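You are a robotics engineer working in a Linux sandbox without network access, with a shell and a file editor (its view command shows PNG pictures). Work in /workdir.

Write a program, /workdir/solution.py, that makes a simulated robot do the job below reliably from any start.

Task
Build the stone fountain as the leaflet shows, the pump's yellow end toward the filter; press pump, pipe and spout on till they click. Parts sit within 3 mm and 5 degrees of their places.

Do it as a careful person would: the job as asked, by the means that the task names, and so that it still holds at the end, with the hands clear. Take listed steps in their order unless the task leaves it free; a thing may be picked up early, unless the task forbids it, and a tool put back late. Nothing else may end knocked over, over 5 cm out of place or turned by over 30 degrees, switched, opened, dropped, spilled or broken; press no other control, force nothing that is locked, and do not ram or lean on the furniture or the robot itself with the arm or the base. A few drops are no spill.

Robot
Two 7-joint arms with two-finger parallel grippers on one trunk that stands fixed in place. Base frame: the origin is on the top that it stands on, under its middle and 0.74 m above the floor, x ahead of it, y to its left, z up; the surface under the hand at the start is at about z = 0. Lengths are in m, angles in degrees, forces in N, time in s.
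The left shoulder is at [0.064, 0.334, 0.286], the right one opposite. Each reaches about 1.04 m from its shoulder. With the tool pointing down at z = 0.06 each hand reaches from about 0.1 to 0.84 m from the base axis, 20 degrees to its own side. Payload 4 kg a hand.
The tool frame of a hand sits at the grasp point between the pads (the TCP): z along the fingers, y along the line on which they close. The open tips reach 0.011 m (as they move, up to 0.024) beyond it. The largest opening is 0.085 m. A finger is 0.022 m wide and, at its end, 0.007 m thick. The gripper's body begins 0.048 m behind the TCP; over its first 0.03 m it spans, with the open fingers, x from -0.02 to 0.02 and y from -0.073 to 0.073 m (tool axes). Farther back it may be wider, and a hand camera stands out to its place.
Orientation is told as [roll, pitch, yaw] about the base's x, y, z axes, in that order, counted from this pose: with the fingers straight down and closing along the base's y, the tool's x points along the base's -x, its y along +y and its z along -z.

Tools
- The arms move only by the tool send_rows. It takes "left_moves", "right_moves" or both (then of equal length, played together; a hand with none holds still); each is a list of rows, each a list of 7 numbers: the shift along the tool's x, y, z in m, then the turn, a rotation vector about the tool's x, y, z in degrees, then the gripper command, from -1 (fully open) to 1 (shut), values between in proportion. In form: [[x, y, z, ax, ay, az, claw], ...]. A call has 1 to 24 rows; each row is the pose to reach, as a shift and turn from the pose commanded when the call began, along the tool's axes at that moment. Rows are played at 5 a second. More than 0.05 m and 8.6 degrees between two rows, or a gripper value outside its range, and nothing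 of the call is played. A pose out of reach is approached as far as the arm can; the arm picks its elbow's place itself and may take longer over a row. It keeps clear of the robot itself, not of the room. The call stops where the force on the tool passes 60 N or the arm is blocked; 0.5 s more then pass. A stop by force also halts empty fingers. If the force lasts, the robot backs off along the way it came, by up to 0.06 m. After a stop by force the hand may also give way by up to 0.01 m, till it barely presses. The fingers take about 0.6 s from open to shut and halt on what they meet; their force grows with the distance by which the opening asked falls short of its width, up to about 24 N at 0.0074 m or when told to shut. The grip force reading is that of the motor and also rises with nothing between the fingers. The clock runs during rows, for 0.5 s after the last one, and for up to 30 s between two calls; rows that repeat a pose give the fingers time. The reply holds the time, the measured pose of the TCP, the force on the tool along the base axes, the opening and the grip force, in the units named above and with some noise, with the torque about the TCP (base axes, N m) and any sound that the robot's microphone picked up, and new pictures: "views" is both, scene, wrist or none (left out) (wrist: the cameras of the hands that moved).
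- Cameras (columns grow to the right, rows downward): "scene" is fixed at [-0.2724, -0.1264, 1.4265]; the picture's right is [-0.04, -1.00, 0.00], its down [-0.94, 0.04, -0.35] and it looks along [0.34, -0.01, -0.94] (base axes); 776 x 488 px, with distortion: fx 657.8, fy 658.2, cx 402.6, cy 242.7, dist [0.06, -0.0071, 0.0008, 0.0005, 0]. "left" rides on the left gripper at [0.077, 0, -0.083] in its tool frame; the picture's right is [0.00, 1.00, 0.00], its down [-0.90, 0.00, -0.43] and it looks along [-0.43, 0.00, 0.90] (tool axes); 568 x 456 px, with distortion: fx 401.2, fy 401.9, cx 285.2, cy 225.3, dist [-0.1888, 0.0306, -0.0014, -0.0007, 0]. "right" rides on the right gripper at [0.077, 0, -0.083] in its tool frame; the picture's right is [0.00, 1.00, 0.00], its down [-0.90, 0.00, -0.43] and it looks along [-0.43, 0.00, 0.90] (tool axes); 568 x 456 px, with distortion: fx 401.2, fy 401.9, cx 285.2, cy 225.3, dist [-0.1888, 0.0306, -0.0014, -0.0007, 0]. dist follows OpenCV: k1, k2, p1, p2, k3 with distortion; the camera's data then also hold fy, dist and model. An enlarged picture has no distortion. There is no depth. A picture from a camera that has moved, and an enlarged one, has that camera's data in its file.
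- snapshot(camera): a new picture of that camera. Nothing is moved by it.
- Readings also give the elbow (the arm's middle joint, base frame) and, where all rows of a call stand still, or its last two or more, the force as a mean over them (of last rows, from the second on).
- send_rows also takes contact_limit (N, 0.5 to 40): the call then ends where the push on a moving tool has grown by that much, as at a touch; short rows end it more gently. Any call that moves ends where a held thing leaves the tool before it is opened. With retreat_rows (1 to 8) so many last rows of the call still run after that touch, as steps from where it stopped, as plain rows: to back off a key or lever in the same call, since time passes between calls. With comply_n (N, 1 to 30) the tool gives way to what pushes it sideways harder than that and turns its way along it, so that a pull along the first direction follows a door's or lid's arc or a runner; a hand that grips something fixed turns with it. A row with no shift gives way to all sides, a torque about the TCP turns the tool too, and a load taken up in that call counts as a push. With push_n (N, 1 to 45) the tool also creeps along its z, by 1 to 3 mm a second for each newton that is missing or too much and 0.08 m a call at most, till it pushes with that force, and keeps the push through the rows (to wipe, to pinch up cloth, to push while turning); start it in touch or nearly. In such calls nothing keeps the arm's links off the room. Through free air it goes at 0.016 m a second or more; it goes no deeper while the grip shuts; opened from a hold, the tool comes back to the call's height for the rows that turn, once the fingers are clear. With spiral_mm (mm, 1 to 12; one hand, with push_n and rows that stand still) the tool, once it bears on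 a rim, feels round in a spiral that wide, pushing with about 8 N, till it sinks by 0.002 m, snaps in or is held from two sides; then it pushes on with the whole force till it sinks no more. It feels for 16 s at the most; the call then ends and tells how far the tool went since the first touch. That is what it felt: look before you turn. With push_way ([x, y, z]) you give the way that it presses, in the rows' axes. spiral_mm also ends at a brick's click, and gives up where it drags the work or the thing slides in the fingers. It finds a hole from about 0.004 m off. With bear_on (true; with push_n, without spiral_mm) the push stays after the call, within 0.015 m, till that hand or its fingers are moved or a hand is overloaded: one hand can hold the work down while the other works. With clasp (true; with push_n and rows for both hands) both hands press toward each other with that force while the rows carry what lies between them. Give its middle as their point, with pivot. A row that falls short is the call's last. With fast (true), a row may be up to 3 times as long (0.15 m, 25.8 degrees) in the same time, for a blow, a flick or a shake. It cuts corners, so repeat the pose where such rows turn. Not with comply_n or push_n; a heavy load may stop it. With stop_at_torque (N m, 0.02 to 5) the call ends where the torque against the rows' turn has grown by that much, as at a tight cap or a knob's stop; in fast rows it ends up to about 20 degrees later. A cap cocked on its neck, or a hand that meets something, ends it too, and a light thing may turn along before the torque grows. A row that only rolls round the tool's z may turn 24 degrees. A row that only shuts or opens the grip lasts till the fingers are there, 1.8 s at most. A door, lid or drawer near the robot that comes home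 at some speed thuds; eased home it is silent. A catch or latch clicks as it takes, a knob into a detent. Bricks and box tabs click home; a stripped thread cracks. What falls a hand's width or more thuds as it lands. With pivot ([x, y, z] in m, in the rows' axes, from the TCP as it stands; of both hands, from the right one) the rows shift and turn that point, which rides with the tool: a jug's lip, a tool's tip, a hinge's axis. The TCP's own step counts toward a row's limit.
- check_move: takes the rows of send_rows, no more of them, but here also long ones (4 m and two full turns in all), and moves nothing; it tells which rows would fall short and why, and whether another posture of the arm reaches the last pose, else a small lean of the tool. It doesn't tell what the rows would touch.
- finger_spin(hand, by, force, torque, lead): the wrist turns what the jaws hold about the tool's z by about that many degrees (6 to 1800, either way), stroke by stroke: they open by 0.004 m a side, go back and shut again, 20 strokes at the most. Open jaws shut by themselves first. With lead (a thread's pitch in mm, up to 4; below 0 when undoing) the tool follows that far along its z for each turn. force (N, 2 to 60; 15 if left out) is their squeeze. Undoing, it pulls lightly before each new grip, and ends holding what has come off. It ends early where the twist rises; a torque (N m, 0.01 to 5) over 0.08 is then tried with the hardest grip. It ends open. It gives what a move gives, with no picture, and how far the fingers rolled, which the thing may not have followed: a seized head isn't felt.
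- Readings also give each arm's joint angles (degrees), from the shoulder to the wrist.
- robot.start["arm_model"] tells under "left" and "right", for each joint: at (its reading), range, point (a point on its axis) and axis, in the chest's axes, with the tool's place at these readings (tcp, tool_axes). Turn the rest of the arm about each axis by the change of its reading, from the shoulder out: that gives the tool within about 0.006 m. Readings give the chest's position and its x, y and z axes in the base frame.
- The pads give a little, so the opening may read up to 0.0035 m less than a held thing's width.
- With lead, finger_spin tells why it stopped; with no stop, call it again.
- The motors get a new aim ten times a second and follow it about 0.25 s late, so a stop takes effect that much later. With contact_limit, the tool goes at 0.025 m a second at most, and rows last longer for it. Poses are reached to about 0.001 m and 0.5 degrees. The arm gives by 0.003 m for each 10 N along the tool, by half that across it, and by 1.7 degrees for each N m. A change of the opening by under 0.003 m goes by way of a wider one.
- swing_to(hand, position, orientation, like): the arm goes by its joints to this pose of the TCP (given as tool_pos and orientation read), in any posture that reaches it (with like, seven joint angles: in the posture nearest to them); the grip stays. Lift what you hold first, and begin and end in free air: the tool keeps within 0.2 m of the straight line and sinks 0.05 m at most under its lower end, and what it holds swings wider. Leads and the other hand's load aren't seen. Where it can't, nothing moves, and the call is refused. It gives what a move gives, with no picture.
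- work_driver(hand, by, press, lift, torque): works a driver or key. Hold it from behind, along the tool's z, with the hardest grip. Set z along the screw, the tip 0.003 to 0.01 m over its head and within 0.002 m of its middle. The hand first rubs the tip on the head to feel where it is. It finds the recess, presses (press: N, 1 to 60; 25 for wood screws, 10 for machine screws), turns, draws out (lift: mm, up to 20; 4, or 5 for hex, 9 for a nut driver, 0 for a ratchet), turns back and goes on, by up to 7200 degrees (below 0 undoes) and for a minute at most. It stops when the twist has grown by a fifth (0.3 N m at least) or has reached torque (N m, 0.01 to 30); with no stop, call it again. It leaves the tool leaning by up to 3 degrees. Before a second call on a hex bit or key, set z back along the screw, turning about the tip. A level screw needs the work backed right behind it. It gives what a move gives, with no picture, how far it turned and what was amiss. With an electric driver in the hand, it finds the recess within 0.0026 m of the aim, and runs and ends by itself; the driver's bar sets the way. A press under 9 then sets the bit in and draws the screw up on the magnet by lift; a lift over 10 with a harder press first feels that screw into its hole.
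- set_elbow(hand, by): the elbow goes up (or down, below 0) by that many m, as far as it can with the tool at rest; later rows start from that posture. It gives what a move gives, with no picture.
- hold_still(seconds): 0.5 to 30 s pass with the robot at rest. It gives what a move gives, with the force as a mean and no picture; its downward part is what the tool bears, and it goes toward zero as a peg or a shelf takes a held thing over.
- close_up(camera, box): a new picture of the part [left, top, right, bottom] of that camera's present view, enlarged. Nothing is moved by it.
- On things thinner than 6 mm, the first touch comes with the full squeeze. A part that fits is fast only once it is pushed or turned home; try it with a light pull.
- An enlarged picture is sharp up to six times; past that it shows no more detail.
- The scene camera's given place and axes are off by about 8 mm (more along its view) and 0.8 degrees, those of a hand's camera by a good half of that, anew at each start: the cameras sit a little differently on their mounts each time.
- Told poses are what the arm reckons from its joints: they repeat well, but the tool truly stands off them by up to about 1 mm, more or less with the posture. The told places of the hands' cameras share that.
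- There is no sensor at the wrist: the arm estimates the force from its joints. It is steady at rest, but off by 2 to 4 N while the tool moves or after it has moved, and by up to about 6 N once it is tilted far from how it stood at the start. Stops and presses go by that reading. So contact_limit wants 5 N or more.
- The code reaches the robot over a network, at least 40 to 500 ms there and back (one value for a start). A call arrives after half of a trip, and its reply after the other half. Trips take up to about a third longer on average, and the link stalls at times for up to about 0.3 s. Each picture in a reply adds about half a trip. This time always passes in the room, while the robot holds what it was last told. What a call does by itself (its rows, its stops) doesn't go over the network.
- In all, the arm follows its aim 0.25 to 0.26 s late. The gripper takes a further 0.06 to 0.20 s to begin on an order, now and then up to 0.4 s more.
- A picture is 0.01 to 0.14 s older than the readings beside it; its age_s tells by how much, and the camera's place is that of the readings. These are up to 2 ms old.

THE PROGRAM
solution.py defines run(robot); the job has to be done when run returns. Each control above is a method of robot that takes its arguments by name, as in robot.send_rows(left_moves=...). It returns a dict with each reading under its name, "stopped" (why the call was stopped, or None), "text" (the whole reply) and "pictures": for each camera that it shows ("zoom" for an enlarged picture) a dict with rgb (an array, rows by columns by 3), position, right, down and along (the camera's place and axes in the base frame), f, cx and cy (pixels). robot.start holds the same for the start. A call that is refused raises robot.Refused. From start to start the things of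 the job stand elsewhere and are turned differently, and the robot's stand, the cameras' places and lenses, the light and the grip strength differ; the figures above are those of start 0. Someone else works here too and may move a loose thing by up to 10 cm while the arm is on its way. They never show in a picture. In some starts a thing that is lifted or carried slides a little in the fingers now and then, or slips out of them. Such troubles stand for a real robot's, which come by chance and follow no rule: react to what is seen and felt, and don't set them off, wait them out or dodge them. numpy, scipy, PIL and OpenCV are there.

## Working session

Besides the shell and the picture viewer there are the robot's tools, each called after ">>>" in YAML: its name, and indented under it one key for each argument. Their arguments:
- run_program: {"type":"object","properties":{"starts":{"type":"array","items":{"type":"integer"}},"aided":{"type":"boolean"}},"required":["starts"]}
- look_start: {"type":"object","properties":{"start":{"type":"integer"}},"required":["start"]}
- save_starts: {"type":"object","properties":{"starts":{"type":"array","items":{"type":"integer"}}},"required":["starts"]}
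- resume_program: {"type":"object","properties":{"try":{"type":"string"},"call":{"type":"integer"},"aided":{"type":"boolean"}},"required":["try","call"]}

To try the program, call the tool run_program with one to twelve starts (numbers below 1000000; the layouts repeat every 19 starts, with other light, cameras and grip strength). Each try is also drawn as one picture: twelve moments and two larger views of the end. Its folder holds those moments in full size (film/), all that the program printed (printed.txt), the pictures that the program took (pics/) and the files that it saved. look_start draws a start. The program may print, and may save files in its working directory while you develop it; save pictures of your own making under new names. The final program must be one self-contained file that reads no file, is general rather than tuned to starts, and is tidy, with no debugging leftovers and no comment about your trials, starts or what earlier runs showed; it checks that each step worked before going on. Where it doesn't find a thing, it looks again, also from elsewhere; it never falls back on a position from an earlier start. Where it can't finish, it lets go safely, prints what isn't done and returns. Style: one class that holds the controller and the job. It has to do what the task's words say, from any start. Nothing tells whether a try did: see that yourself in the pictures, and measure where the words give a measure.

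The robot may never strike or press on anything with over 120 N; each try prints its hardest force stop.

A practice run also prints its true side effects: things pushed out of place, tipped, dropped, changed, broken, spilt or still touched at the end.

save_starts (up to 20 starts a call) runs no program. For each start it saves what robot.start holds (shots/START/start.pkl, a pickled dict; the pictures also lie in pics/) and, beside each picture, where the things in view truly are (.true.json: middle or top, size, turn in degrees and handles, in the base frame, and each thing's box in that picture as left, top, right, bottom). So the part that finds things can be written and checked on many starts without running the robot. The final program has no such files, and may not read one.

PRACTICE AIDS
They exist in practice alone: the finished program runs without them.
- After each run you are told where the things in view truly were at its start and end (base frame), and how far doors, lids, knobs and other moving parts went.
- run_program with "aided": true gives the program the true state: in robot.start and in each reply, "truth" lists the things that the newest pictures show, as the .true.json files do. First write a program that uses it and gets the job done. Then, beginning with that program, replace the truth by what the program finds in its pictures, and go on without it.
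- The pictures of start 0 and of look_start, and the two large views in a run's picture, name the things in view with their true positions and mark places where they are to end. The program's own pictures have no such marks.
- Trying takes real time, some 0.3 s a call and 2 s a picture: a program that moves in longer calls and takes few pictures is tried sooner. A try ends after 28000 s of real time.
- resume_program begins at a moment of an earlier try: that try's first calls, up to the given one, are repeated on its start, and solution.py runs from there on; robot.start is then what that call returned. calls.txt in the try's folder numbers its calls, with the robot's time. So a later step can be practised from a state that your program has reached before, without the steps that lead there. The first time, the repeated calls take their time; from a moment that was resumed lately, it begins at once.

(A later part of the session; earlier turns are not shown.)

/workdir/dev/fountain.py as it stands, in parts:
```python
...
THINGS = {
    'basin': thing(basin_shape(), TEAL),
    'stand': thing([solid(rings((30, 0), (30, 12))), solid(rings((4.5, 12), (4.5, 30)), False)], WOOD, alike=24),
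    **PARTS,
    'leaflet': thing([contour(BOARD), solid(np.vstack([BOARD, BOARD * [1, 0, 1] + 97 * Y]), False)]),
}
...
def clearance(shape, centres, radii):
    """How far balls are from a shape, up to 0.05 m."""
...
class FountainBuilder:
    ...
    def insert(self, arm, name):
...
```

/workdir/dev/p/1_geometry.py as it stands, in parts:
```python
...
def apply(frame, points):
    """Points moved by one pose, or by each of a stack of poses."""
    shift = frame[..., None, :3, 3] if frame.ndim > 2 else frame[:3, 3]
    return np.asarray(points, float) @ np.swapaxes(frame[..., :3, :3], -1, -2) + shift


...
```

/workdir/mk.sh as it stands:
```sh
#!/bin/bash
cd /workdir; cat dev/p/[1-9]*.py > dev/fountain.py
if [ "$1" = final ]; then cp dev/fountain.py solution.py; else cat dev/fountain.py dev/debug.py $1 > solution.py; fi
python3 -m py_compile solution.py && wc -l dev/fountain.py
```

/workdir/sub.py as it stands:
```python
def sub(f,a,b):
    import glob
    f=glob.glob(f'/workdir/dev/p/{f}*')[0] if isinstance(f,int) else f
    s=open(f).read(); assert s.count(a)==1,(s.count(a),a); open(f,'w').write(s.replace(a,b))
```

```bash
cd /workdir && cat dev/p/6_*.py dev/p/7_*.py
```

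```text
class FountainBuilder:
    """Controls the two arms and does the job. A step that fails raises RuntimeError and is taken again."""

    def __init__(self, robot):
        self.robot, self.readings = robot, robot.start
        self.random = np.random.default_rng(0)
        self.arms = [self.new_arm('left', 1), self.new_arm('right', -1)]
        self.places = {'mast': pose(), 'unseen': pose(), 'wall': pose(0.6 * X), 'side': pose(-0.55 * Y)}
        self.built = ['basin']
        self.table_tint = {}
        self.clicked = False

    def new_arm(self, name, side):
        arm = upright_arm(self.readings['arm_model'][name], self.readings['chest position'])
        arm.name, arm.side, arm.width, arm.load, arm.grip, arm.parked = name, side, OPEN, None, None, False
        arm.aim = self.tool(arm)
        arm.lens = self.readings['pictures'][name]
        arm.mount = inv(arm.aim) @ camera_pose(arm.lens)
        return arm

    # Readings and room to move

    def tool(self, arm):
        axes = Rotation.from_euler('xyz', self.readings[f'{arm.name}_orientation'], degrees=True).as_matrix()
        return pose(self.readings[f'{arm.name}_tool_pos'], axes @ TOOL_DOWN)

    def joints(self, arm):
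        return np.array(self.readings[f'{arm.name}_joint angles'])

    def opening(self, arm):
        return self.readings[f'{arm.name}_opening']

    def other(self, arm):
        return self.arms[arm is self.arms[0]]

    def balls(self, arm, joints, width, laden=False):
        """Centres for each posture, and radii, of the balls round an arm, its hand and, if laden, its load."""
        frames, hand = link_frames(arm, joints), hand_balls(width)
        if laden and arm.load:
            load = THINGS[arm.load]
            points = apply(arm.grip, np.vstack([load.inside[:40], load.hull[::len(load.hull) // 30]]))
            hand = np.vstack([hand, np.column_stack([points, np.zeros(len(points))])])
        centres = [apply(frames[:, link], [[*arm.points[0, :2], height]]) for link, height, _ in ARM_BALLS]
        centres.append(apply(frames[:, 6] @ arm.tool, hand[:, :3]))
        return np.concatenate(centres, 1), np.append([radius for *_, radius in ARM_BALLS], hand[:, 3])

    def gaps(self, arm, joints, width, skip=None, laden=False, others=None):
        """For each posture, how far each moving ball is from the room, the other arm and the arm's own root."""
        centres, radii = self.balls(arm, joints, width, laden)
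        other = self.other(arm)
        far_centres, far_radii = self.balls(other, self.joints(other) if others is None else others, OPEN)
        big = far_radii > 0.015
        gap = (norm(centres[:, :, None] - far_centres[:, big], axis=3) - far_radii[big]).min(2) - 0.015
        gap[:, 10:] = np.minimum(gap[:, 10:], (norm(centres[:, 10:, None] - centres[:, None, :6], axis=3) - radii[:6]).min(2) - 0.01)
        gap = np.minimum(gap, centres[..., 2]) - radii
        for name, frame in self.places.items():
            if name != skip:
                margin = 0 if THINGS[name].colours else 0.012
                gap = np.minimum(gap, clearance(THINGS[name].shape, apply(inv(frame), centres), radii + margin))
        gap[:, :10] -= 0.015
        return gap[:, 4:]

    def stances(self, arm, targets, rise, width, skip=None):
        """For each tool pose, the cost of coming straight down onto it and the best posture to begin in."""
        costs, tops = np.full(len(targets), np.inf), np.zeros((len(targets), 7))
        index, top = postures(arm, up(rise) @ targets)
        joints, cost = top, (top[:, 2] / 90) ** 2 + np.abs(top - self.joints(arm)).max(1) / 200
        for height in np.linspace(rise, 0, 3 if rise else 1):
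            if len(index):
                joints, there = follow(arm, joints, up(height) @ targets[index], 3)
                room = joint_room(arm, joints)
                gaps = self.gaps(arm, joints, width, skip, others=PARKED)
                cost = cost + (np.maximum(25 - room, 0) / 20) ** 2 + (np.maximum(15 - np.abs(joints[:, 5]), 0) / 25) ** 2
                cost = cost + (np.maximum(1 - gaps / 0.02, 0) ** 2).sum(1)
                good = there & (room > 6) & (gaps.min(1) > 0.001)
                index, top, joints, cost = index[good], top[good], joints[good], cost[good]
        for k in np.argsort(-cost):
            costs[index[k]], tops[index[k]] = cost[k], top[k]
        return costs, tops

    def can_reach(self, arm, target, width, skip=None, margin=0.0):
        """Whether the tool can go from where it is straight to a pose."""
        joints, start = [self.joints(arm)], self.tool(arm)
        change = inv(start) @ target
        change = np.append(change[:3, 3], Rotation.from_matrix(change[:3, :3]).as_rotvec())
        for share in (0.25, 0.5, 0.75, 1):
            joints, there = follow(arm, joints, start @ nudge(share * change))
            if not there[0] or joint_room(arm, joints)[0] < 2 or self.gaps(arm, joints, width, skip, True).min() < margin:
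                return False
        return True

    # Moves

    def note(self, reply):
        self.readings = reply
        self.clicked |= 'snap' in str(reply.get('heard', ''))
        return reply['stopped']

    def move(self, arm, target, step=0.02, rest=0, **options):
        """Moves the tool along a straight line; returns why it was stopped, if it was."""
        change = inv(arm.aim) @ target
        row = np.append(change[:3, 3], Rotation.from_matrix(change[:3, :3]).as_rotvec(degrees=True))
        count = int(np.clip(np.ceil(max(norm(row[:3]) / step, norm(row[3:]) / 6)), 1, 24 - rest))
        rows = [[*(row * min(k / count, 1)).tolist(), 1 - 2 * arm.width / OPEN] for k in range(1, count + rest + 1)]
        stopped = self.note(self.robot.send_rows(**{f'{arm.name}_moves': rows}, **options))
        arm.aim, arm.parked = self.tool(arm) if stopped or 'push_n' in options else target, False
        return stopped

    def set_fingers(self, arm, width):
        arm.width = float(min(width, OPEN))
        self.move(arm, arm.aim, rest=1)

    def swing(self, arm, start, goal):
        """Goes straight from one posture to another, in several swings where the tool's path is too curved for one."""
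        path = tool_poses(arm, np.linspace(start, goal, 20))
        places = path[:, :3, 3]
        if (norm(places - np.linspace(places[0], places[-1], 20), axis=1).max() > 0.15
                or places[:, 2].min() < places[[0, -1], 2].min() - 0.03):
            self.swing(arm, start, (start + goal) / 2)
            self.swing(arm, (start + goal) / 2, goal)
            return
        angles = Rotation.from_matrix(path[-1, :3, :3] @ TOOL_DOWN).as_euler('xyz', degrees=True)
        stopped = self.note(self.robot.swing_to(hand=arm.name, position=places[-1].tolist(), orientation=angles.tolist(),
                                                like=goal.tolist()))
        arm.aim, arm.parked = self.tool(arm) if stopped else path[-1], False
        self.check_load(arm)
        if stopped:
            raise RuntimeError(f'the {arm.name} arm was stopped on its way')

    def is_clear(self, arm, way):
        """Whether a chain of postures keeps its distance; near its ends it may be as close as they are."""
        joints = np.vstack([np.linspace(a, b, int(np.abs(a - b).max() / 2.5) + 3) for a, b in zip(way, way[1:])])
        gaps = self.gaps(arm, joints, arm.width, laden=True).min(1)
        run = np.append(0, norm(np.diff(tool_poses(arm, joints)[:, :3, 3], axis=0), axis=1).cumsum())
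        needed = np.minimum(gaps[0] + 0.1 * run, gaps[-1] + 0.1 * (run[-1] - run)) - 0.003
        return (gaps > np.minimum(needed, 0.02)).all()

    def travel(self, arm, goal):
        """Takes the arm to a posture: directly if that is clear, else by ever wider detours."""
        for attempt in range(240):
            start = self.joints(arm)
            way = [start, goal]
            if attempt:
                shares = [[0.5], [0], [1], [0, 1], [0.3, 0.7], [0, 0.5, 1]][attempt % 6]
                between = start + np.outer(shares, goal - start)
                targets = tool_poses(arm, between)
                ends = tool_poses(arm, way)[:, :3, 3]
                targets[:, :3, 3] += self.random.random() * (ends[0] + np.outer(shares, ends[1] - ends[0]) - targets[:, :3, 3])
                targets[:, :2, 3] += self.random.normal(0, attempt / 1200, 2)
                targets[:, 2, 3] = ends[:, 2].max() + self.random.uniform(0, min(0.03 + attempt / 300, 0.3))
                between = follow(arm, between, targets, 8)[0]
                way = [start, *np.clip(between, arm.limits[:, 0] + 6, arm.limits[:, 1] - 6), goal]
            if self.is_clear(arm, way):
                try:
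                    for a, b in zip(way, way[1:]):
                        self.swing(arm, a, b)
                    return
                except self.robot.Refused:
                    continue
        raise RuntimeError(f'the {arm.name} arm has no clear way')

    def park(self, arm):
        if not arm.parked:
            self.travel(arm, PARKED)
            if arm.width < OPEN and not arm.load:
                self.set_fingers(arm, OPEN)
            arm.parked = True

    def check_load(self, arm):
        """Raises if the fingers have closed further than the part that they should hold allows."""
        if arm.load and self.opening(arm) < 0.5 * PARTS[arm.load].width:
            name, arm.load = arm.load, None
            raise RuntimeError(f'the {name} is not between the fingers')

    # Looking

    def outlook(self, arm=None, tool=None):
        """A view without a new picture: where a hand's camera at a tool pose, or the scene camera, looks and what is in its way."""
        lens = arm.lens if arm else self.robot.start['pictures']['scene']
        view = SimpleNamespace(pose=tool @ arm.mount if arm else camera_pose(lens), f=lens['f'], rgb=lens['rgb'],
                               centre=np.array([lens['cx'], lens['cy']]), bulge=lens.get('dist', [0])[0])
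        view.hiding = [(THINGS[name].shape, frame) for name, frame in self.places.items() if name not in ROOM]
        if arm:
            view.hiding.append((finger_shape(self.opening(arm)), tool))
            if arm.load:
                view.hiding.append((THINGS[arm.load].shape, tool @ arm.grip))
        centres, radii = zip(*(self.balls(each, self.joints(each), OPEN) for each in self.arms))
        centres, radii = np.hstack(centres)[0], np.hstack(radii)
        far = norm(centres - view.pose[:3, 3], axis=1) > 0.2
        view.balls = centres[far], radii[far]
        return view

    def look(self, arm=None, around=None):
        """An undistorted view from a hand's camera, or from the scene camera; enlarged on points if they are given."""
        view, camera = (self.outlook(arm, self.tool(arm)), arm.name) if arm else (self.outlook(), 'scene')
        size = np.array(view.rgb.shape[1::-1])
        middle = half = size / 2
        if around is not None:
            flat = np.clip((project(view, around) - view.centre) / view.f, -1, 1)
            pixels = np.clip(flat * (1 + 0.9 * view.bulge * (flat ** 2).sum(1, keepdims=True)) * view.f + view.centre, 0, size)
            half = half * np.clip((np.ptp(pixels, axis=0) / size).max(), 0.3, 1)
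            middle = np.clip((pixels.min(0) + pixels.max(0)) / 2, half, size - half)
        box = [round(value) for value in (*(middle - half), *(middle + half))]
        picture = self.robot.close_up(camera=camera, box=box)['pictures']['zoom']
        view.f, view.centre = picture['f'], np.array([picture['cx'], picture['cy']]) - 0.5
        view.rgb = cv2.GaussianBlur(picture['rgb'].astype(np.float32), (0, 0), 0.7)
        self.balance(view, camera)
        return view

    def balance(self, view, camera):
        """Gives the view its colours relative to the table's, which is the commonest colour where the table is in sight."""
        logs = np.log(view.rgb + 8)
        tint = np.dstack([logs[..., 0] - logs[..., 1], logs[..., 2] - logs[..., 1], logs[..., 1]])
        pixels = np.array(list(product(range(4, tint.shape[1], 12), range(4, tint.shape[0], 12))))
        points = ground(view, pixels, 0)
        points = points[(np.abs(points[:, :2] - [0.28, -0.05]) < [0.3, 0.5]).all(1)]
        samples = at_points(view, tint, points[visible(view, points)])
        if camera not in self.table_tint:
            crowd = (norm(samples[:, None, :2] - samples[:, :2], axis=2) < 0.03).sum(1)
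            self.table_tint[camera] = samples[crowd.argmax()]
        samples = samples[norm(samples[:, :2] - self.table_tint[camera][:2], axis=1) < 0.07]
        if len(samples) > 150:
            self.table_tint[camera] = np.median(samples, 0)
        view.tint = tint - self.table_tint[camera]

    def calibrate(self, arm, views):
        """Finds from the open fingers' pads how the hand's camera sits on its mount, and corrects its views."""
        pads = pad_shape()
        local = [SimpleNamespace(**{**vars(view), 'pose': arm.mount, 'hiding': [], 'balls': (np.zeros((0, 3)), 0)}) for view in views]
        seen, _ = best_of(fit(pads, up(shift), local, pose(), [4] * 3 + [0.35] * 3) for shift in (-0.014, -0.007, 0, 0.007, 0.014))
        seen, support = fit(pads, pose(seen[:3, 3]), local, pose(), [1] * 3 + [0.5] * 3)
        if support > 0.65:
            change = inv(arm.mount) @ inv(seen) @ arm.mount
            arm.mount = arm.mount @ change
            for view in views:
                view.pose = view.pose @ change
        return support > 0.65

    def is_vacant(self, name, frame):
        """Whether a thing could be at this pose: within the work area, and where nothing else is."""
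        middle = apply(frame, THINGS[name].inside).mean(0, keepdims=True)
        return (-0.08 < middle[0, 0] < 0.8 and -0.85 < middle[0, 1] < 0.62
                and all(norm(middle[0, :2] - arm.points[0, :2]) > 0.055 for arm in self.arms)
                and all(clearance(THINGS[other].shape, apply(inv(place), middle), 0) > 0
                        for other, place in self.places.items() if other not in (name, 'side', 'pipe')))

    def spot(self, name, view):
        """The pose and score of a thing whose place is not known, from the patch of its colour that fits it best."""
        item, guesses = THINGS[name], []
        for patch in patches(view, item.colours):
            frames, misses = match_patch(item, view, patch, turn(Z, np.arange(0, 180 / item.alike, 7.5)), 0)
            guess = frames[misses.argmin()]
            if misses.min() < 0.3 and self.is_vacant(name, guess) and in_sight(view, item, guess):
                guesses += list(guess @ half_hidden_turns(name))
        return measure(item, view, guesses, RESTING)

    def survey(self, view, wanted=None):
        """Brings the places of the loose things up to date with a view; a thing that has gone from its place is forgotten."""
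        names = ['basin', 'stand', *PARTS]
        for name in names:
            known = self.places.get(name)
            if known is not None and (name == wanted or (name not in self.built and in_sight(view, THINGS[name], known))):
                guesses = known @ half_hidden_turns(name) if name == wanted else [known]
                self.places[name], score = measure(THINGS[name], view, guesses, RESTING)
                if score < 0.45:
                    del self.places[name]
        found = {name: self.spot(name, view) for name in names if name not in self.places and name != 'pipe'}
        for name, (frame, score) in sorted(found.items(), key=lambda each: -each[1][1]):
            if score > 0.58 and self.is_vacant(name, frame):
                self.places[name] = frame
        if 'stand' in self.places and 'pipe' not in self.places:
            frame, score = measure(THINGS['pipe'], view, [up(0.012) @ self.places['stand']], RESTING)
            if score > 0.58:
                self.places['pipe'] = frame

    def search(self, names):
        """Looks from one place after another till these things are found."""
        for lookout, arm in product(LOOKOUTS[[1, 2, 0, 3]], sorted(self.arms, key=lambda arm: arm.parked)):
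            if all(name in self.places for name in names):
                return
            self.park(self.other(arm))
            self.travel(arm, lookout)
            self.survey(self.look(arm))
        for arm in self.arms:
            self.park(arm)
        for x, y in product((0.1, 0.45), (-0.5, -0.1, 0.3)):
            if not all(name in self.places for name in names):
                known = dict(self.places)
                self.survey(self.look(around=rings((0.25, 0), sides=8) + [x, y, 0]))
                self.places.update(known)

    def get_ready(self):
        """Calibrates the hands' cameras, finds the leaflet and the table's end, and takes stock of the things."""
        views = []
        for arm in self.arms[::-1]:
            self.park(self.other(arm))
            own = []
            for lookout in LOOKOUTS:
                self.travel(arm, lookout)
                own.append(self.look(arm))
                if len(own) >= 3 and self.calibrate(arm, own):
                    break
            else:
                raise RuntimeError(f'the {arm.name} camera does not show its fingers')
            views += own
        self.take_stock(views)
        self.search(['basin', *PARTS])

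    def take_stock(self, views):
        leaflet = find_leaflet(views)
        if leaflet is None:
            raise RuntimeError('the leaflet is not to be seen')
        del self.places['unseen']
        table = np.vstack([ground(view, np.argwhere(ndimage.binary_erosion(coloured(view, TABLE), iterations=4))[::20, ::-1], 0)
                           for view in views])
        self.places.update(leaflet=leaflet, wall=pose((leaflet[0, 3] + 0.11) * X), side=pose(np.percentile(table[:, 1], 0.2) * Y))
        for view in views:
            view.hiding += [(THINGS[name].shape, frame) for name, frame in self.places.items() if name not in ROOM]
            self.survey(view)
```

```bash
cd /workdir && cat dev/p/8_*.py dev/debug.py dev/tail.py show.py dev/fake.py
```

```text
    # Taking a part

    def seats(self, name):
        """All poses that count as a part's place in the fountain."""
        item = PARTS[name]
        return level(self.places[item.onto]) @ item.seat @ yaws(np.arange(item.alike) * 360 / item.alike)

    def deliveries(self, arm, name, tools):
        """Costs and postures for putting a part in with each of these tool poses."""
        item = PARTS[name]
        least, best, most = item.leans
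        _, first, again = np.unique(tools.round(4).reshape(-1, 16), axis=0, return_index=True, return_inverse=True)
        costs, tops = self.stances(arm, tools[first], max(item.entry + 0.035, HOVER), item.width + PLAY, name)
        lean = lean_of(tools)
        return costs[again] + ((lean - best) / 15) ** 2 + np.abs(lean - lean.clip(least, most)), tops[again]

    def plan(self, name):
        """The arm, grip and posture that serve best both for taking a part and for putting it in."""
        item, frame, plans = PARTS[name], self.places[name], []
        for arm in self.arms:
            tools = grips(item, frame)
            costs, tops = self.stances(arm, tools, HOVER, item.width + PLAY, name)
            tools, tops, costs = (values[np.isfinite(costs)] for values in (tools, tops, costs))
            if len(tools):
                ends = self.seats(name)[:, None] @ inv(frame) @ tools
                end_costs, end_tops = self.deliveries(arm, name, ends.reshape(-1, 4, 4))
                way = np.abs(end_tops.reshape(len(ends), -1, 7) - tops).max(2)
                costs = (costs + end_costs.reshape(len(ends), -1) + way / 100).min(0)
                plans.append(SimpleNamespace(cost=costs.min(), arm=arm, tool=tools[costs.argmin()], joints=tops[costs.argmin()]))
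        plans = [plan for plan in plans if np.isfinite(plan.cost)]
        if not plans:
            raise RuntimeError(f'no hand can take the {name} and put it in')
        return min(plans, key=lambda plan: plan.cost)

    def approach(self, name):
        """Brings a hand over a part and looks at it there, till the part is where the plan has it."""
        for _ in range(5):
            self.search([name])
            if name not in self.places:
                raise RuntimeError(f'the {name} is not to be found')
            planned, plan = self.places[name], self.plan(name)
            self.park(self.other(plan.arm))
            self.travel(plan.arm, plan.joints)
            self.set_fingers(plan.arm, OPEN)
            self.survey(self.look(plan.arm), name)
            if name in self.places and np.less(apart(planned, self.places[name]), (0.012, 40)).all():
                plan.tool = self.places[name] @ inv(planned) @ plan.tool
                if self.can_reach(plan.arm, plan.tool, PARTS[name].width + PLAY, name):
                    return plan
        raise RuntimeError(f'the hand does not get at the {name}')

    def pick(self, name):
        item, plan = PARTS[name], self.approach(name)
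        arm = plan.arm
        arm.width = item.width + PLAY
        stopped = self.move(arm, up(0.035) @ plan.tool, contact_limit=10) or self.move(arm, plan.tool, rest=1, contact_limit=8)
        if stopped and apart(self.tool(arm), plan.tool)[0] > 0.003:
            raise RuntimeError(f'the hand met something on its way down to the {name}')
        arm.grip = inv(self.tool(arm)) @ self.places.pop(name)
        self.set_fingers(arm, 0)
        arm.load = name
        self.check_load(arm)
        if self.move(arm, up(HOVER) @ plan.tool, step=0.01):
            raise RuntimeError(f'the {name} does not come up')
        self.check_load(arm)
        self.measure_load(arm)
        return arm

    def measure_load(self, arm):
        """Sees how the part sits in the fingers now."""
        item, tool = PARTS[arm.load], self.tool(arm)
        guess = tool @ arm.grip
        view = self.look(arm, apply(guess, block(item.hull.min(0) - 0.004, item.hull.max(0) + 0.004)))
        about = pose(apply(guess, item.hold), tool[:3, :3])
        frame, support = fit(item.shape, guess, [view], about, (1, 1, 1, 0.5, 1, 1.5))
        slid, slid_support = fit(item.shape, guess, [view], about, (4, 1, 4, 1, 6, 3))
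        if slid_support > support + 0.05:
            frame, support = slid, slid_support
        if support < 0.35:
            raise RuntimeError(f'the {arm.load} sits askew in the fingers')
        arm.grip = inv(tool) @ frame

    # Putting a part in

    def sight(self, arm, name, tool):
        """Measures the thing that a part goes onto, from two sides of the tool pose that will put it there."""
        item = PARTS[name]
        base, known = THINGS[item.onto], self.places[item.onto]
        size = {'basin': 0.03, 'pump': 0.025, 'pipe': 0.009}[item.onto]
        mouth = apply(known @ item.seat, rings((size, item.entry), sides=24))
        over = up(item.entry + 0.025) @ tool
        shifts = [shift for shift in rings((0.02, 0), (0.04, 0), (0.06, 0), sides=8)
                  if self.can_reach(arm, pose(shift) @ over, arm.width, margin=0.008)]
        if not shifts:
            raise RuntimeError(f'there is no room to look at the {item.onto}')
        shown = [visible(self.outlook(arm, pose(shift) @ over), mouth, base.shape).mean() - 2 * norm(shift) for shift in shifts]
        pair = max(product(range(len(shifts)), repeat=2),
                   key=lambda pair: shown[pair[0]] + shown[pair[1]] + 10 * min(norm(shifts[pair[0]] - shifts[pair[1]]), 0.08))
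        views = []
        for k in pair:
            self.carry(arm, pose(shifts[k]) @ over)
            views.append(self.look(arm, np.vstack([mouth + offset for offset in rings((0.012, 0), sides=4)])))
        about, turning = pose(mouth.mean(0)), 0.01 if base.alike > 2 else 2.5
        frame, support = fit(base.shape, known, views, about, (3, 3, 2, 0.2, 0.2, turning))
        if support < 0.4:
            raise RuntimeError(f'the {item.onto} is not where it was')
        for each in self.built:
            self.places[each] = level(frame @ inv(known) @ about) @ inv(about) @ self.places[each]

    def carry(self, arm, target, **options):
        stopped = self.move(arm, target, step=0.015, rest=1, **options)
        self.check_load(arm)
        return stopped

    def go_over_seat(self, arm, name, grip):
        """Travels to above a part's place; returns which of its like places the arm chose."""
        costs, tops = self.deliveries(arm, name, self.seats(name) @ inv(grip))
        if np.isinf(costs.min()):
            raise RuntimeError(f'the {name} cannot be put in as it is held')
        self.travel(arm, tops[costs.argmin()])
        return costs.argmin()

    def insert(self, arm, name):
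        item = PARTS[name]
        choice = self.go_over_seat(arm, name, arm.grip)
        if name != 'cover':
            self.sight(arm, name, self.seats(name)[choice] @ inv(arm.grip))
        seat = self.seats(name)[choice]
        self.carry(arm, up(item.entry + 0.018) @ seat @ inv(arm.grip))
        self.measure_load(arm)
        home, trim = seat @ inv(arm.grip), np.zeros(3)
        for height in (0.011, 0.007, 0.003):
            wanted = up(item.entry + height) @ home
            self.carry(arm, pose(trim) @ wanted, contact_limit=8)
            trim += 0.8 * (wanted - self.tool(arm))[:3, 3]
        self.clicked = False
        self.carry(arm, pose(trim) @ up(-0.003) @ home, contact_limit=8)
        print('   height', (self.tool(arm) - home)[:3, 3] * 1000, self.clicked)
        if (self.tool(arm) - home)[2, 3] > item.entry - 0.003:
            self.move(arm, arm.aim, rest=2, push_n=8, spiral_mm=4, push_way=(-arm.aim[2, :3]).tolist())
            print('   spiral', (self.tool(arm) - home)[:3, 3] * 1000, self.clicked, self.readings['text'][-400:])
            self.carry(arm, up(home[2, 3] - arm.aim[2, 3] - 0.003) @ arm.aim, contact_limit=8)
        if item.clicks and not self.clicked:
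            self.carry(arm, up(-0.012) @ arm.aim, contact_limit=15)
        print('   height', (self.tool(arm) - home)[:3, 3] * 1000, self.clicked)
        self.let_go(arm)

    def let_go(self, arm):
        name, arm.load = arm.load, None
        self.places[name] = self.tool(arm) @ arm.grip
        self.set_fingers(arm, PARTS[name].width + PLAY)
        self.move(arm, up(0.04) @ arm.aim, step=0.01)
        arm.width = OPEN
        self.move(arm, up(0.03) @ arm.aim, rest=2)

    def inspect(self, arm, name):
        item, known = PARTS[name], self.places[name]
        view = self.look(arm, apply(known, block(item.hull.min(0) - 0.01, item.hull.max(0) + 0.01)))
        frame, score = measure(item, view, [known], (2, 2, 1, 1, 1, 4))
        print('   inspect', name, score, short(inv(self.seats(name)[apart(self.seats(name), frame)[1].argmin()]) @ frame))
        self.places[name] = self.seats(name)[0]

    def build(self):
        self.get_ready()
        for name in PARTS:
            if name == 'cover':
                plan = self.plan(name)
                grip = inv(plan.tool) @ self.places[name]
                self.park(self.other(plan.arm))
                self.sight(plan.arm, name, self.seats(name)[self.go_over_seat(plan.arm, name, grip)] @ inv(grip))
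            arm = self.pick(name)
            self.insert(arm, name)
            self.inspect(arm, name)
            self.built.append(name)
        for arm in self.arms:
            self.park(arm)


def run(robot):
    FountainBuilder(robot).build()


# ---- development wrapper: records every call
import pickle, time, traceback
np.set_printoptions(precision=2, suppress=True, linewidth=200)
NAMES = {'fountain basin': 'basin', 'filter block': 'filter', 'basin cover': 'cover', 'large black stone': 'black stone', 'red stone': 'red stone', 'green stone': 'green stone',
         'small white stone': 'white stone', 'cordless pump': 'pump', 'copper pipe': 'pipe', 'copper spout': 'spout', 'leaflet': 'leaflet', 'peg stand': 'stand'}
class Tap:
    def __init__(s, robot):
        s.r = robot; s.start = robot.start; s.Refused = robot.Refused; s.n = 0; s.truth = {}; s.f = open('calls.pkl', 'wb'); s.keep('start', {}, robot.start); s.t = 0
    def keep(s, name, kw, r):
        if isinstance(r, dict):
            for t in r.get('truth') or []: s.truth[NAMES.get(t['name'], t['name'])] = dict(t, n=s.n)
            r = dict(r, pictures={k: dict(p, rgb=cv2.imencode('.png', p['rgb'])[1]) for k, p in (r.get('pictures') or {}).items()})
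        pickle.dump((name, kw, r), s.f); s.f.flush()
    def __getattr__(s, name):
        def call(**kw):
            s.n += 1
            try: r = getattr(s.r, name)(**kw)
            except s.r.Refused as e:
                print(f'  [{s.n}] {name} REFUSED', e, kw); s.keep(name, kw, str(e)); raise
            s.keep(name, kw, r)
            if 'time' in r and 'left_tool_pos' in r:
                h = kw.get('hand') or ('left' if 'left_moves' in kw else 'right')
                opt = {k: v for k, v in kw.items() if k not in ('hand', 'position', 'orientation', 'like', 'left_moves', 'right_moves')}
                ex = f"dq {np.abs(np.subtract(kw['like'], r[h + '_joint angles'])).max():.0f} q {np.round(r[h + '_joint angles']).astype(int)}" if name == 'swing_to' else ''
                more = {k: v for k, v in r.items() if not k.startswith(('left', 'right', 'chest', 'stopped')) and k not in ('text', 'time', 'pictures', 'truth')}
                print(f"  [{s.n}] t{r['time']:.0f} {name[:5]} {h[0]} {np.multiply(r[h + '_tool_pos'], 1000)} F{r[h + '_contact_force']} o{r[h + '_opening'] * 1000:.1f}/{r[h + '_finger_force']:.0f}", opt or '', ex, (r['stopped'] or '')[:110], more or '')
            return r
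        return call
def short(F): return f"{F[:3, 3] * 1000} {Rotation.from_matrix(F[:3, :3]).as_euler('xyz', degrees=True)}"
_fit = fit
FITS = []
def fit(shape, guess, views, about, spread):
    r = _fit(shape, guess, views, about, spread)
    name = next((n for n, t in THINGS.items() if t.shape is shape), 'pads')
    FITS.append((name, guess, [getattr(v, 'n', 0) for v in views], about, spread, r)); return r
class Dev(FountainBuilder):
    def look(s, arm=None, around=None):
        v = super().look(arm, around); v.n = s.robot.n
        names = {id(t.shape): n for n, t in THINGS.items()}
        s.views[v.n] = (v, dict(why=traceback.extract_stack()[-2].name, hiding=[(names.get(id(sh), sh), F) for sh, F in v.hiding], table=s.table_tint[arm.name if arm else 'scene'],
                                truth={k: t for k, t in s.robot.truth.items() if t['n'] == v.n}, tool=s.tool(arm) if arm else None))
        return v
    def true(s, name, F):
        t = s.robot.truth.get(name)
        if not t or F is None: return ''
        h = THINGS[name].hull; c = apply(F, (h.min(0) + h.max(0)) / 2 * [0, 0, 1]); a = 360 / THINGS[name].alike
        return f"err {(c - t['centre']) * 1000} yaw {(np.degrees(np.arctan2(F[1, 0], F[0, 0])) - t['yaw'] + a / 2) % a - a / 2:.1f} tilt {tilt(F):.1f}/{t['tilt']} foot {t['foot_top_z'][0]}" + ('' if t['n'] >= s.robot.n - 1 else ' (old)')
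    def plan(s, name, *a):
        t = time.process_time(); p = super().plan(name, *a); print('PLAN', name, p.arm.name, f'cost {p.cost:.1f} lean {lean_of(p.tool):.0f}', p.joints.round(), f'{time.process_time() - t:.1f}s'); return p
    def survey(s, view, wanted=None):
        old = dict(s.places); k = len(FITS); super().survey(view, wanted)
        print('SURVEY', view.n, 'lost', [n for n in old if n not in s.places], 'new', [n for n in s.places if n not in old], 'moved', [n for n in old if n in s.places and apart(old[n], s.places[n])[0] > 0.01],
              *([wanted, np.array([f[5][1] for f in FITS[k:] if f[0] == wanted]), s.true(wanted, s.places.get(wanted))] if wanted else []))
    def measure_load(s, arm):
        g = arm.grip; k = len(FITS); n = arm.load
        try: return super().measure_load(arm)
        finally: print('LOAD', s.robot.n, n, np.array([f[5][1] for f in FITS[k:]]), 'change', short(inv(g) @ arm.grip), s.true(n, s.tool(arm) @ arm.grip))
    def sight(s, arm, name, *a):
        o = PARTS[name].onto; old = s.places[o]
        try: return super().sight(arm, name, *a)
        finally: print('SIGHT', s.robot.n, o, f'{FITS[-1][5][1]:.2f}', 'change', (s.places[o] - old)[:3, 3] * 1000, s.true(o, s.places[o]))
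    def calibrate(s, arm, views):
        r = super().calibrate(arm, views); print('CAL', arm.name, f'{FITS[-1][5][1]:.2f}', short(arm.mount)); return r
def run(robot):
    import sys
    out = sys.stdout; sys.stdout = open('log.txt', 'w', buffering=1); tap = Tap(robot); b = Dev(tap); b.views = {}
    try: b.build()
    except Exception: print('EXC', traceback.format_exc()[-700:])
    finally:
        sys.stdout = out
        pickle.dump(({n: dict(d, pose=v.pose, f=v.f, centre=v.centre, balls=v.balls) for n, (v, d) in b.views.items()}, FITS), open('views.pkl', 'wb'))
        print('built', len(b.built) - 1, f'cpu {time.process_time():.0f}', *[l.strip()[:110] for l in open('log.txt') if l[0].islower() or 'Error' in l][:8], sep='; ')
"""show.py RUN [view numbers | why-names] : sheet of views with the best fit of each thing."""
import sys,glob; sys.path.insert(0,'/workdir/dev')
from fake import *
V,F=views(glob.glob('/workdir/runs/*'+sys.argv[1])[0]); A=sys.argv[2:]; ims=[]; L=[]
for n,v in V.items():
    if not [a for a in A if a[0]!='-'] or str(n) in A or v.why in A:
        best={}
        for name,g,ns,ab,sp,r in F:
            if n in ns and name!='pads' and r[1]>best.get(name,(0,0.3))[1]: best[name]=r
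        ims.append(draw(v,[] if '-raw' in A else [(THINGS[k].shape,r[0]) for k,r in best.items()],0.75)); L.append(f'{n} {v.why}')
c=min(len(ims),2) if len(ims)<3 else 3 if len(ims)<7 else 4 if len(ims)<13 else 6
sheet(ims,cols=c,w=min(568,1440//c),labels=L)
"""Kinematic stand-in for the robot (no pictures) to test planning offline."""
import sys,pickle,json; sys.path.insert(0,'/workdir/dev')
from fountain import *
NAMES = {'fountain basin': 'basin', 'filter block': 'filter', 'basin cover': 'cover', 'large black stone': 'black stone', 'red stone': 'red stone', 'green stone': 'green stone',
         'small white stone': 'white stone', 'cordless pump': 'pump', 'copper pipe': 'pipe', 'copper spout': 'spout', 'leaflet': 'leaflet', 'peg stand': 'stand'}
np.set_printoptions(precision=2, suppress=True, linewidth=200)
def short(F): return f"{F[:3, 3] * 1000} {Rotation.from_matrix(F[:3, :3]).as_euler('xyz', degrees=True)}"
def tpose(t): return pose([*t['centre'][:2],t['foot_top_z'][0]],turn(Z,t['yaw']))
def truth(s):
    T={}
    for k in (s%19,s%19+19,s%19+38):
        for t in json.load(open(f'/workdir/shots/{k}/pics/000_scene.true.json'))['things']:
            if t['name'] in NAMES and (t['name']!='leaflet' or t['centre'][1]<0.3): T[NAMES[t['name']]]=tpose(t)
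    return T
def draw(view, items, gamma=0.7):
    im = (255 * (view.rgb / 255).clip(0,1) ** gamma).astype('u1').copy()
    for shape,frame in items:
        p, n = outline(shape, frame, view)
        for u in project(view, p): cv2.circle(im, tuple(np.round(u * 16).astype(int).tolist()), 14, (255, 0, 255), -1, cv2.LINE_AA, 4)
    return im
def sheet(ims, f='/workdir/pics/a.png', cols=4, w=372, labels=None):
    ims = [cv2.resize(i, None, fx=w/i.shape[1], fy=w/i.shape[1], interpolation=cv2.INTER_AREA) for i in ims]
    for i,l in zip(ims,labels or []): cv2.putText(i,str(l),(3,14),0,0.45,(255,255,0),1)
    h = max(i.shape[0] for i in ims); w = max(i.shape[1] for i in ims); M = np.zeros((h * -(-len(ims) // cols), w * cols, 3), 'u1')
    for k, i in enumerate(ims): M[k // cols * h:k // cols * h + i.shape[0], k % cols * w:k % cols * w + i.shape[1]] = i
    cv2.imwrite(f, M[..., ::-1])
class Fake:
    class Refused(Exception): pass
    def __init__(s,n):
        s.start=pickle.load(open(f'/workdir/shots/{n}/start.pkl','rb')); s.st={k:v for k,v in s.start.items() if k!='pictures'}
        s.arms={h:upright_arm(s.start['arm_model'][h],s.start['chest position']) for h in('left','right')}; s.swings=0; s.room=99
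    def set(s,h,q):
        T=tool_poses(s.arms[h],q)[0]; s.st=dict(s.st); s.st[h+'_joint angles']=list(q); s.st[h+'_tool_pos']=T[:3,3]; s.st[h+'_orientation']=Rotation.from_matrix(T[:3,:3]@TOOL_DOWN).as_euler('xyz',degrees=True); s.room=min(s.room,joint_room(s.arms[h],np.array(q))); return s.st
    def swing_to(s,hand,position,orientation,like):
        s.swings+=1; s.st['time']+=1+np.abs(np.subtract(like,s.st[hand+'_joint angles'])).max()/20; return s.set(hand,like)
    def send_rows(s,left_moves=None,right_moves=None,**kw):
        h='left' if left_moves else 'right'; q=np.array([s.st[h+'_joint angles']]); T=tool_poses(s.arms[h],q)[0]
        for r in left_moves or right_moves: q=follow(s.arms[h],q,T@nudge(np.r_[r[:3],np.radians(r[3:6])]))[0]; s.st['time']+=.2
        s.st[h+'_opening']=(1-r[6])/2*OPEN or 0.05
        return s.set(h,q[0])
def calls(d):
    f=open(d+'/calls.pkl','rb'); out=[]
    while True:
        try: n,kw,r=pickle.load(f)
        except EOFError: return out
        if isinstance(r,dict):
            for p in r['pictures'].values(): p['rgb']=cv2.imdecode(p['rgb'],1)
        out.append((n,kw,r))
def views(d):
    C=calls(d); V,F=pickle.load(open(d+'/views.pkl','rb')); out={}
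    for n,v in V.items():
        v=SimpleNamespace(**v); v.n=n; v.rgb=cv2.GaussianBlur(C[n][2]['pictures']['zoom']['rgb'].astype('f4'),(0,0),.7); l=np.log(v.rgb+8)
        v.tint=np.dstack([l[...,0]-l[...,1],l[...,2]-l[...,1],l[...,1]])-v.table; v.hiding=[(THINGS[s].shape if isinstance(s,str) else s,P) for s,P in v.hiding]; out[n]=v
    return out,F
```

```bash
cd /workdir; python3 show.py 013_start4 4 6 8 11 13 15; cat dev/t_survey.py; ls runs/013_start4 runs/011_start0; nproc; free -g
```

```text
import sys; sys.path.insert(0,'dev')
from fake import *
import fountain,time,glob
ims=[]
log=[]
m0=fountain.measure
def m(item,view,guess,spread):
    r=m0(item,view,guess,spread); log.append((item,r)); return r
fountain.measure=m
for f in sorted(glob.glob('runs/012_*/survey.pkl'))+sorted(glob.glob('runs/011_*/survey.pkl')):
    s=int(f.split('start')[1].split('/')[0]); V,T=pickle.load(open(f,'rb')); P=truth(s); b=FountainBuilder(Fake(s)); t=time.time()
    if '011' in f: V=V[:2]
    for v in V: v.hiding=v.hiding[-1:]
    try: b.take_stock(V)
    except RuntimeError as e: print(s,e); continue
    o=[]
    for n,F in P.items():
        if n not in b.places: o.append(n[:5].upper()+'?'); continue
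        G=b.places[n]; a=360/THINGS[n].alike; dy=(np.degrees(np.arctan2(*(inv(F)@G)[[1,0],0]))+a/2)%a-a/2
        sc=[r[1] for i,r in log if r[0] is G]
        o.append(f"{n[:3]} {apart(F,G)[0]*1000:.0f}/{dy if a>20 else 0:.0f}/{sc[0]*100 if sc else 0:.0f}")
    print(s,*o,'side',round(b.places['side'][1,3]-P['basin'][1,3],2),round(time.time()-t))
    if s in (19,21,22) and '012' in f: ims+=[draw(v,[(THINGS[n].shape,F) for n,F in b.places.items() if n not in ROOM],1) for v in V]
sheet(ims)
runs/011_start0:
calls.pkl
calls.txt
film
film.png
pics
printed.txt
solution.py
survey.pkl

runs/013_start4:
calls.pkl
calls.txt
film
film.png
log.txt
pics
printed.txt
solution.py
views.pkl
2
               total        used        free      shared  buff/cache   available
Mem:               3           0           3           0           0           3
Swap:              0           0           0
```

View /workdir/start0/pics/000_scene.png

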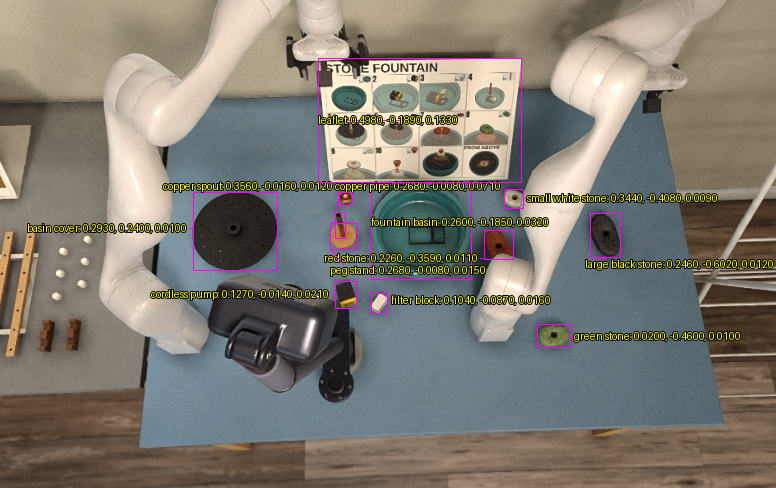

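View /workdir/pics/a.png

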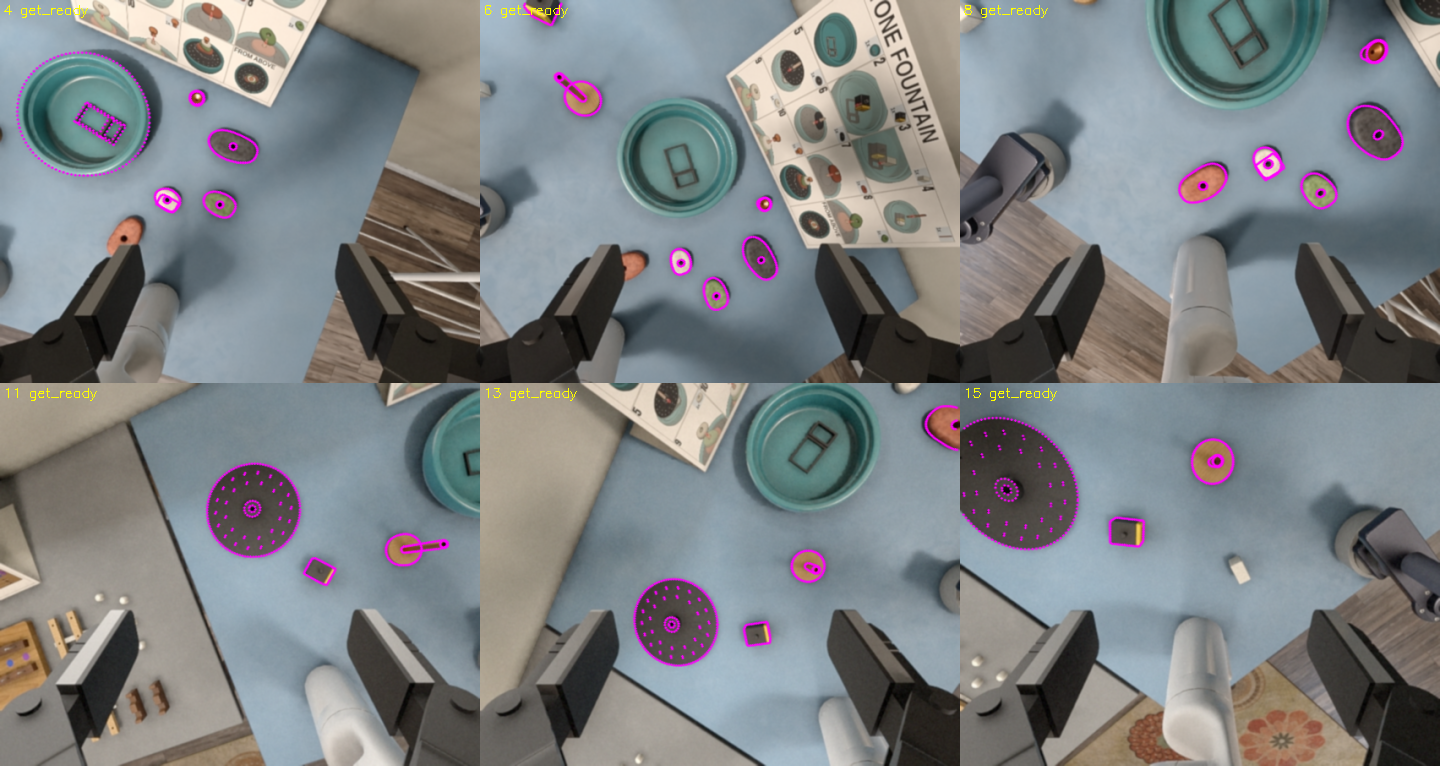

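```bash
cd /workdir && cat > /tmp/e.py <<'EOF'
import sys; sys.path.insert(0,'/workdir')
from sub import sub
sub(7,'''        middle = apply(frame, THINGS[name].inside).mean(0, keepdims=True)
        return (-0.08 < middle[0, 0] < 0.8 and -0.85 < middle[0, 1] < 0.62
                and all(norm(middle[0, :2] - arm.points[0, :2]) > 0.055 for arm in self.arms)
                and all(clearance(THINGS[other].shape, apply(inv(place), middle), 0) > 0
''','''        points, (x, y) = apply(frame, THINGS[name].inside), frame[:2, 3]
        return (-0.08 < x < 0.8 and -0.85 < y < 0.62
                and all(norm(arm.points[0, :2] - (x, y)) > 0.055 for arm in self.arms)
                and all((clearance(THINGS[other].shape, apply(inv(place), points), 0) < 0).mean() < 0.15
''')
EOF
python3 /tmp/e.py && ./mk.sh dev/tail.py
```

```text
1099 dev/fountain.py
```

>>> run_program:
  starts: [4]
  aided: true

```text
start 4: the program ran to its end; ended at 81 s after 39 calls; force stops 0; side effects: none; picture: runs/014_start4/film.png
truly, at the start (base frame, m): fountain basin middle [0.367, -0.086, 0.032], turned -101.0 degrees; filter block middle [0.115, 0.179, 0.016], turned -107.0 degrees; basin cover middle [0.453, 0.337, 0.01], turned 171.0 degrees; large black stone middle [0.422, -0.357, 0.012], turned 92.0 degrees; red stone middle [0.172, -0.224, 0.011], turned 167.0 degrees; green stone middle [0.302, -0.374, 0.01], turned 85.0 degrees; small white stone middle [0.273, -0.273, 0.009], turned 74.0 degrees; cordless pump middle [0.287, 0.261, 0.021], turned -141.0 degrees; copper pipe middle [0.265, 0.096, 0.071], turned 93.0 degrees; copper spout middle [0.483, -0.254, 0.012], turned -38.0 degrees; leaflet middle [0.63, -0.191, 0.133], turned -91.0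 degrees; peg stand middle [0.265, 0.096, 0.015], turned 93.0 degrees
truly, at the end (base frame, m): fountain basin middle [0.367, -0.086, 0.032], turned -101.0 degrees; filter block middle [0.115, 0.179, 0.016], turned -107.0 degrees; basin cover middle [0.453, 0.337, 0.01], turned 171.0 degrees; large black stone middle [0.422, -0.357, 0.012], turned 92.0 degrees; red stone middle [0.172, -0.224, 0.011], turned 167.0 degrees; green stone middle [0.302, -0.374, 0.01], turned 85.0 degrees; small white stone middle [0.273, -0.273, 0.009], turned 74.0 degrees; cordless pump middle [0.367, -0.086, 0.035], turned -101.0 degrees; copper pipe middle [0.265, 0.096, 0.071], turned 93.0 degrees; copper spout middle [0.483, -0.254, 0.012], turned -38.0 degrees; peg stand middle [0.265, 0.096, 0.015], turned 93.0 degrees; leaflet middle [0.63, -0.191, 0.133], turned -91.0 degrees
built; 1; cpu 11; raise RuntimeError(f'no hand can take the {name} and put it in'); RuntimeError: no hand can take the filter and put it in
```

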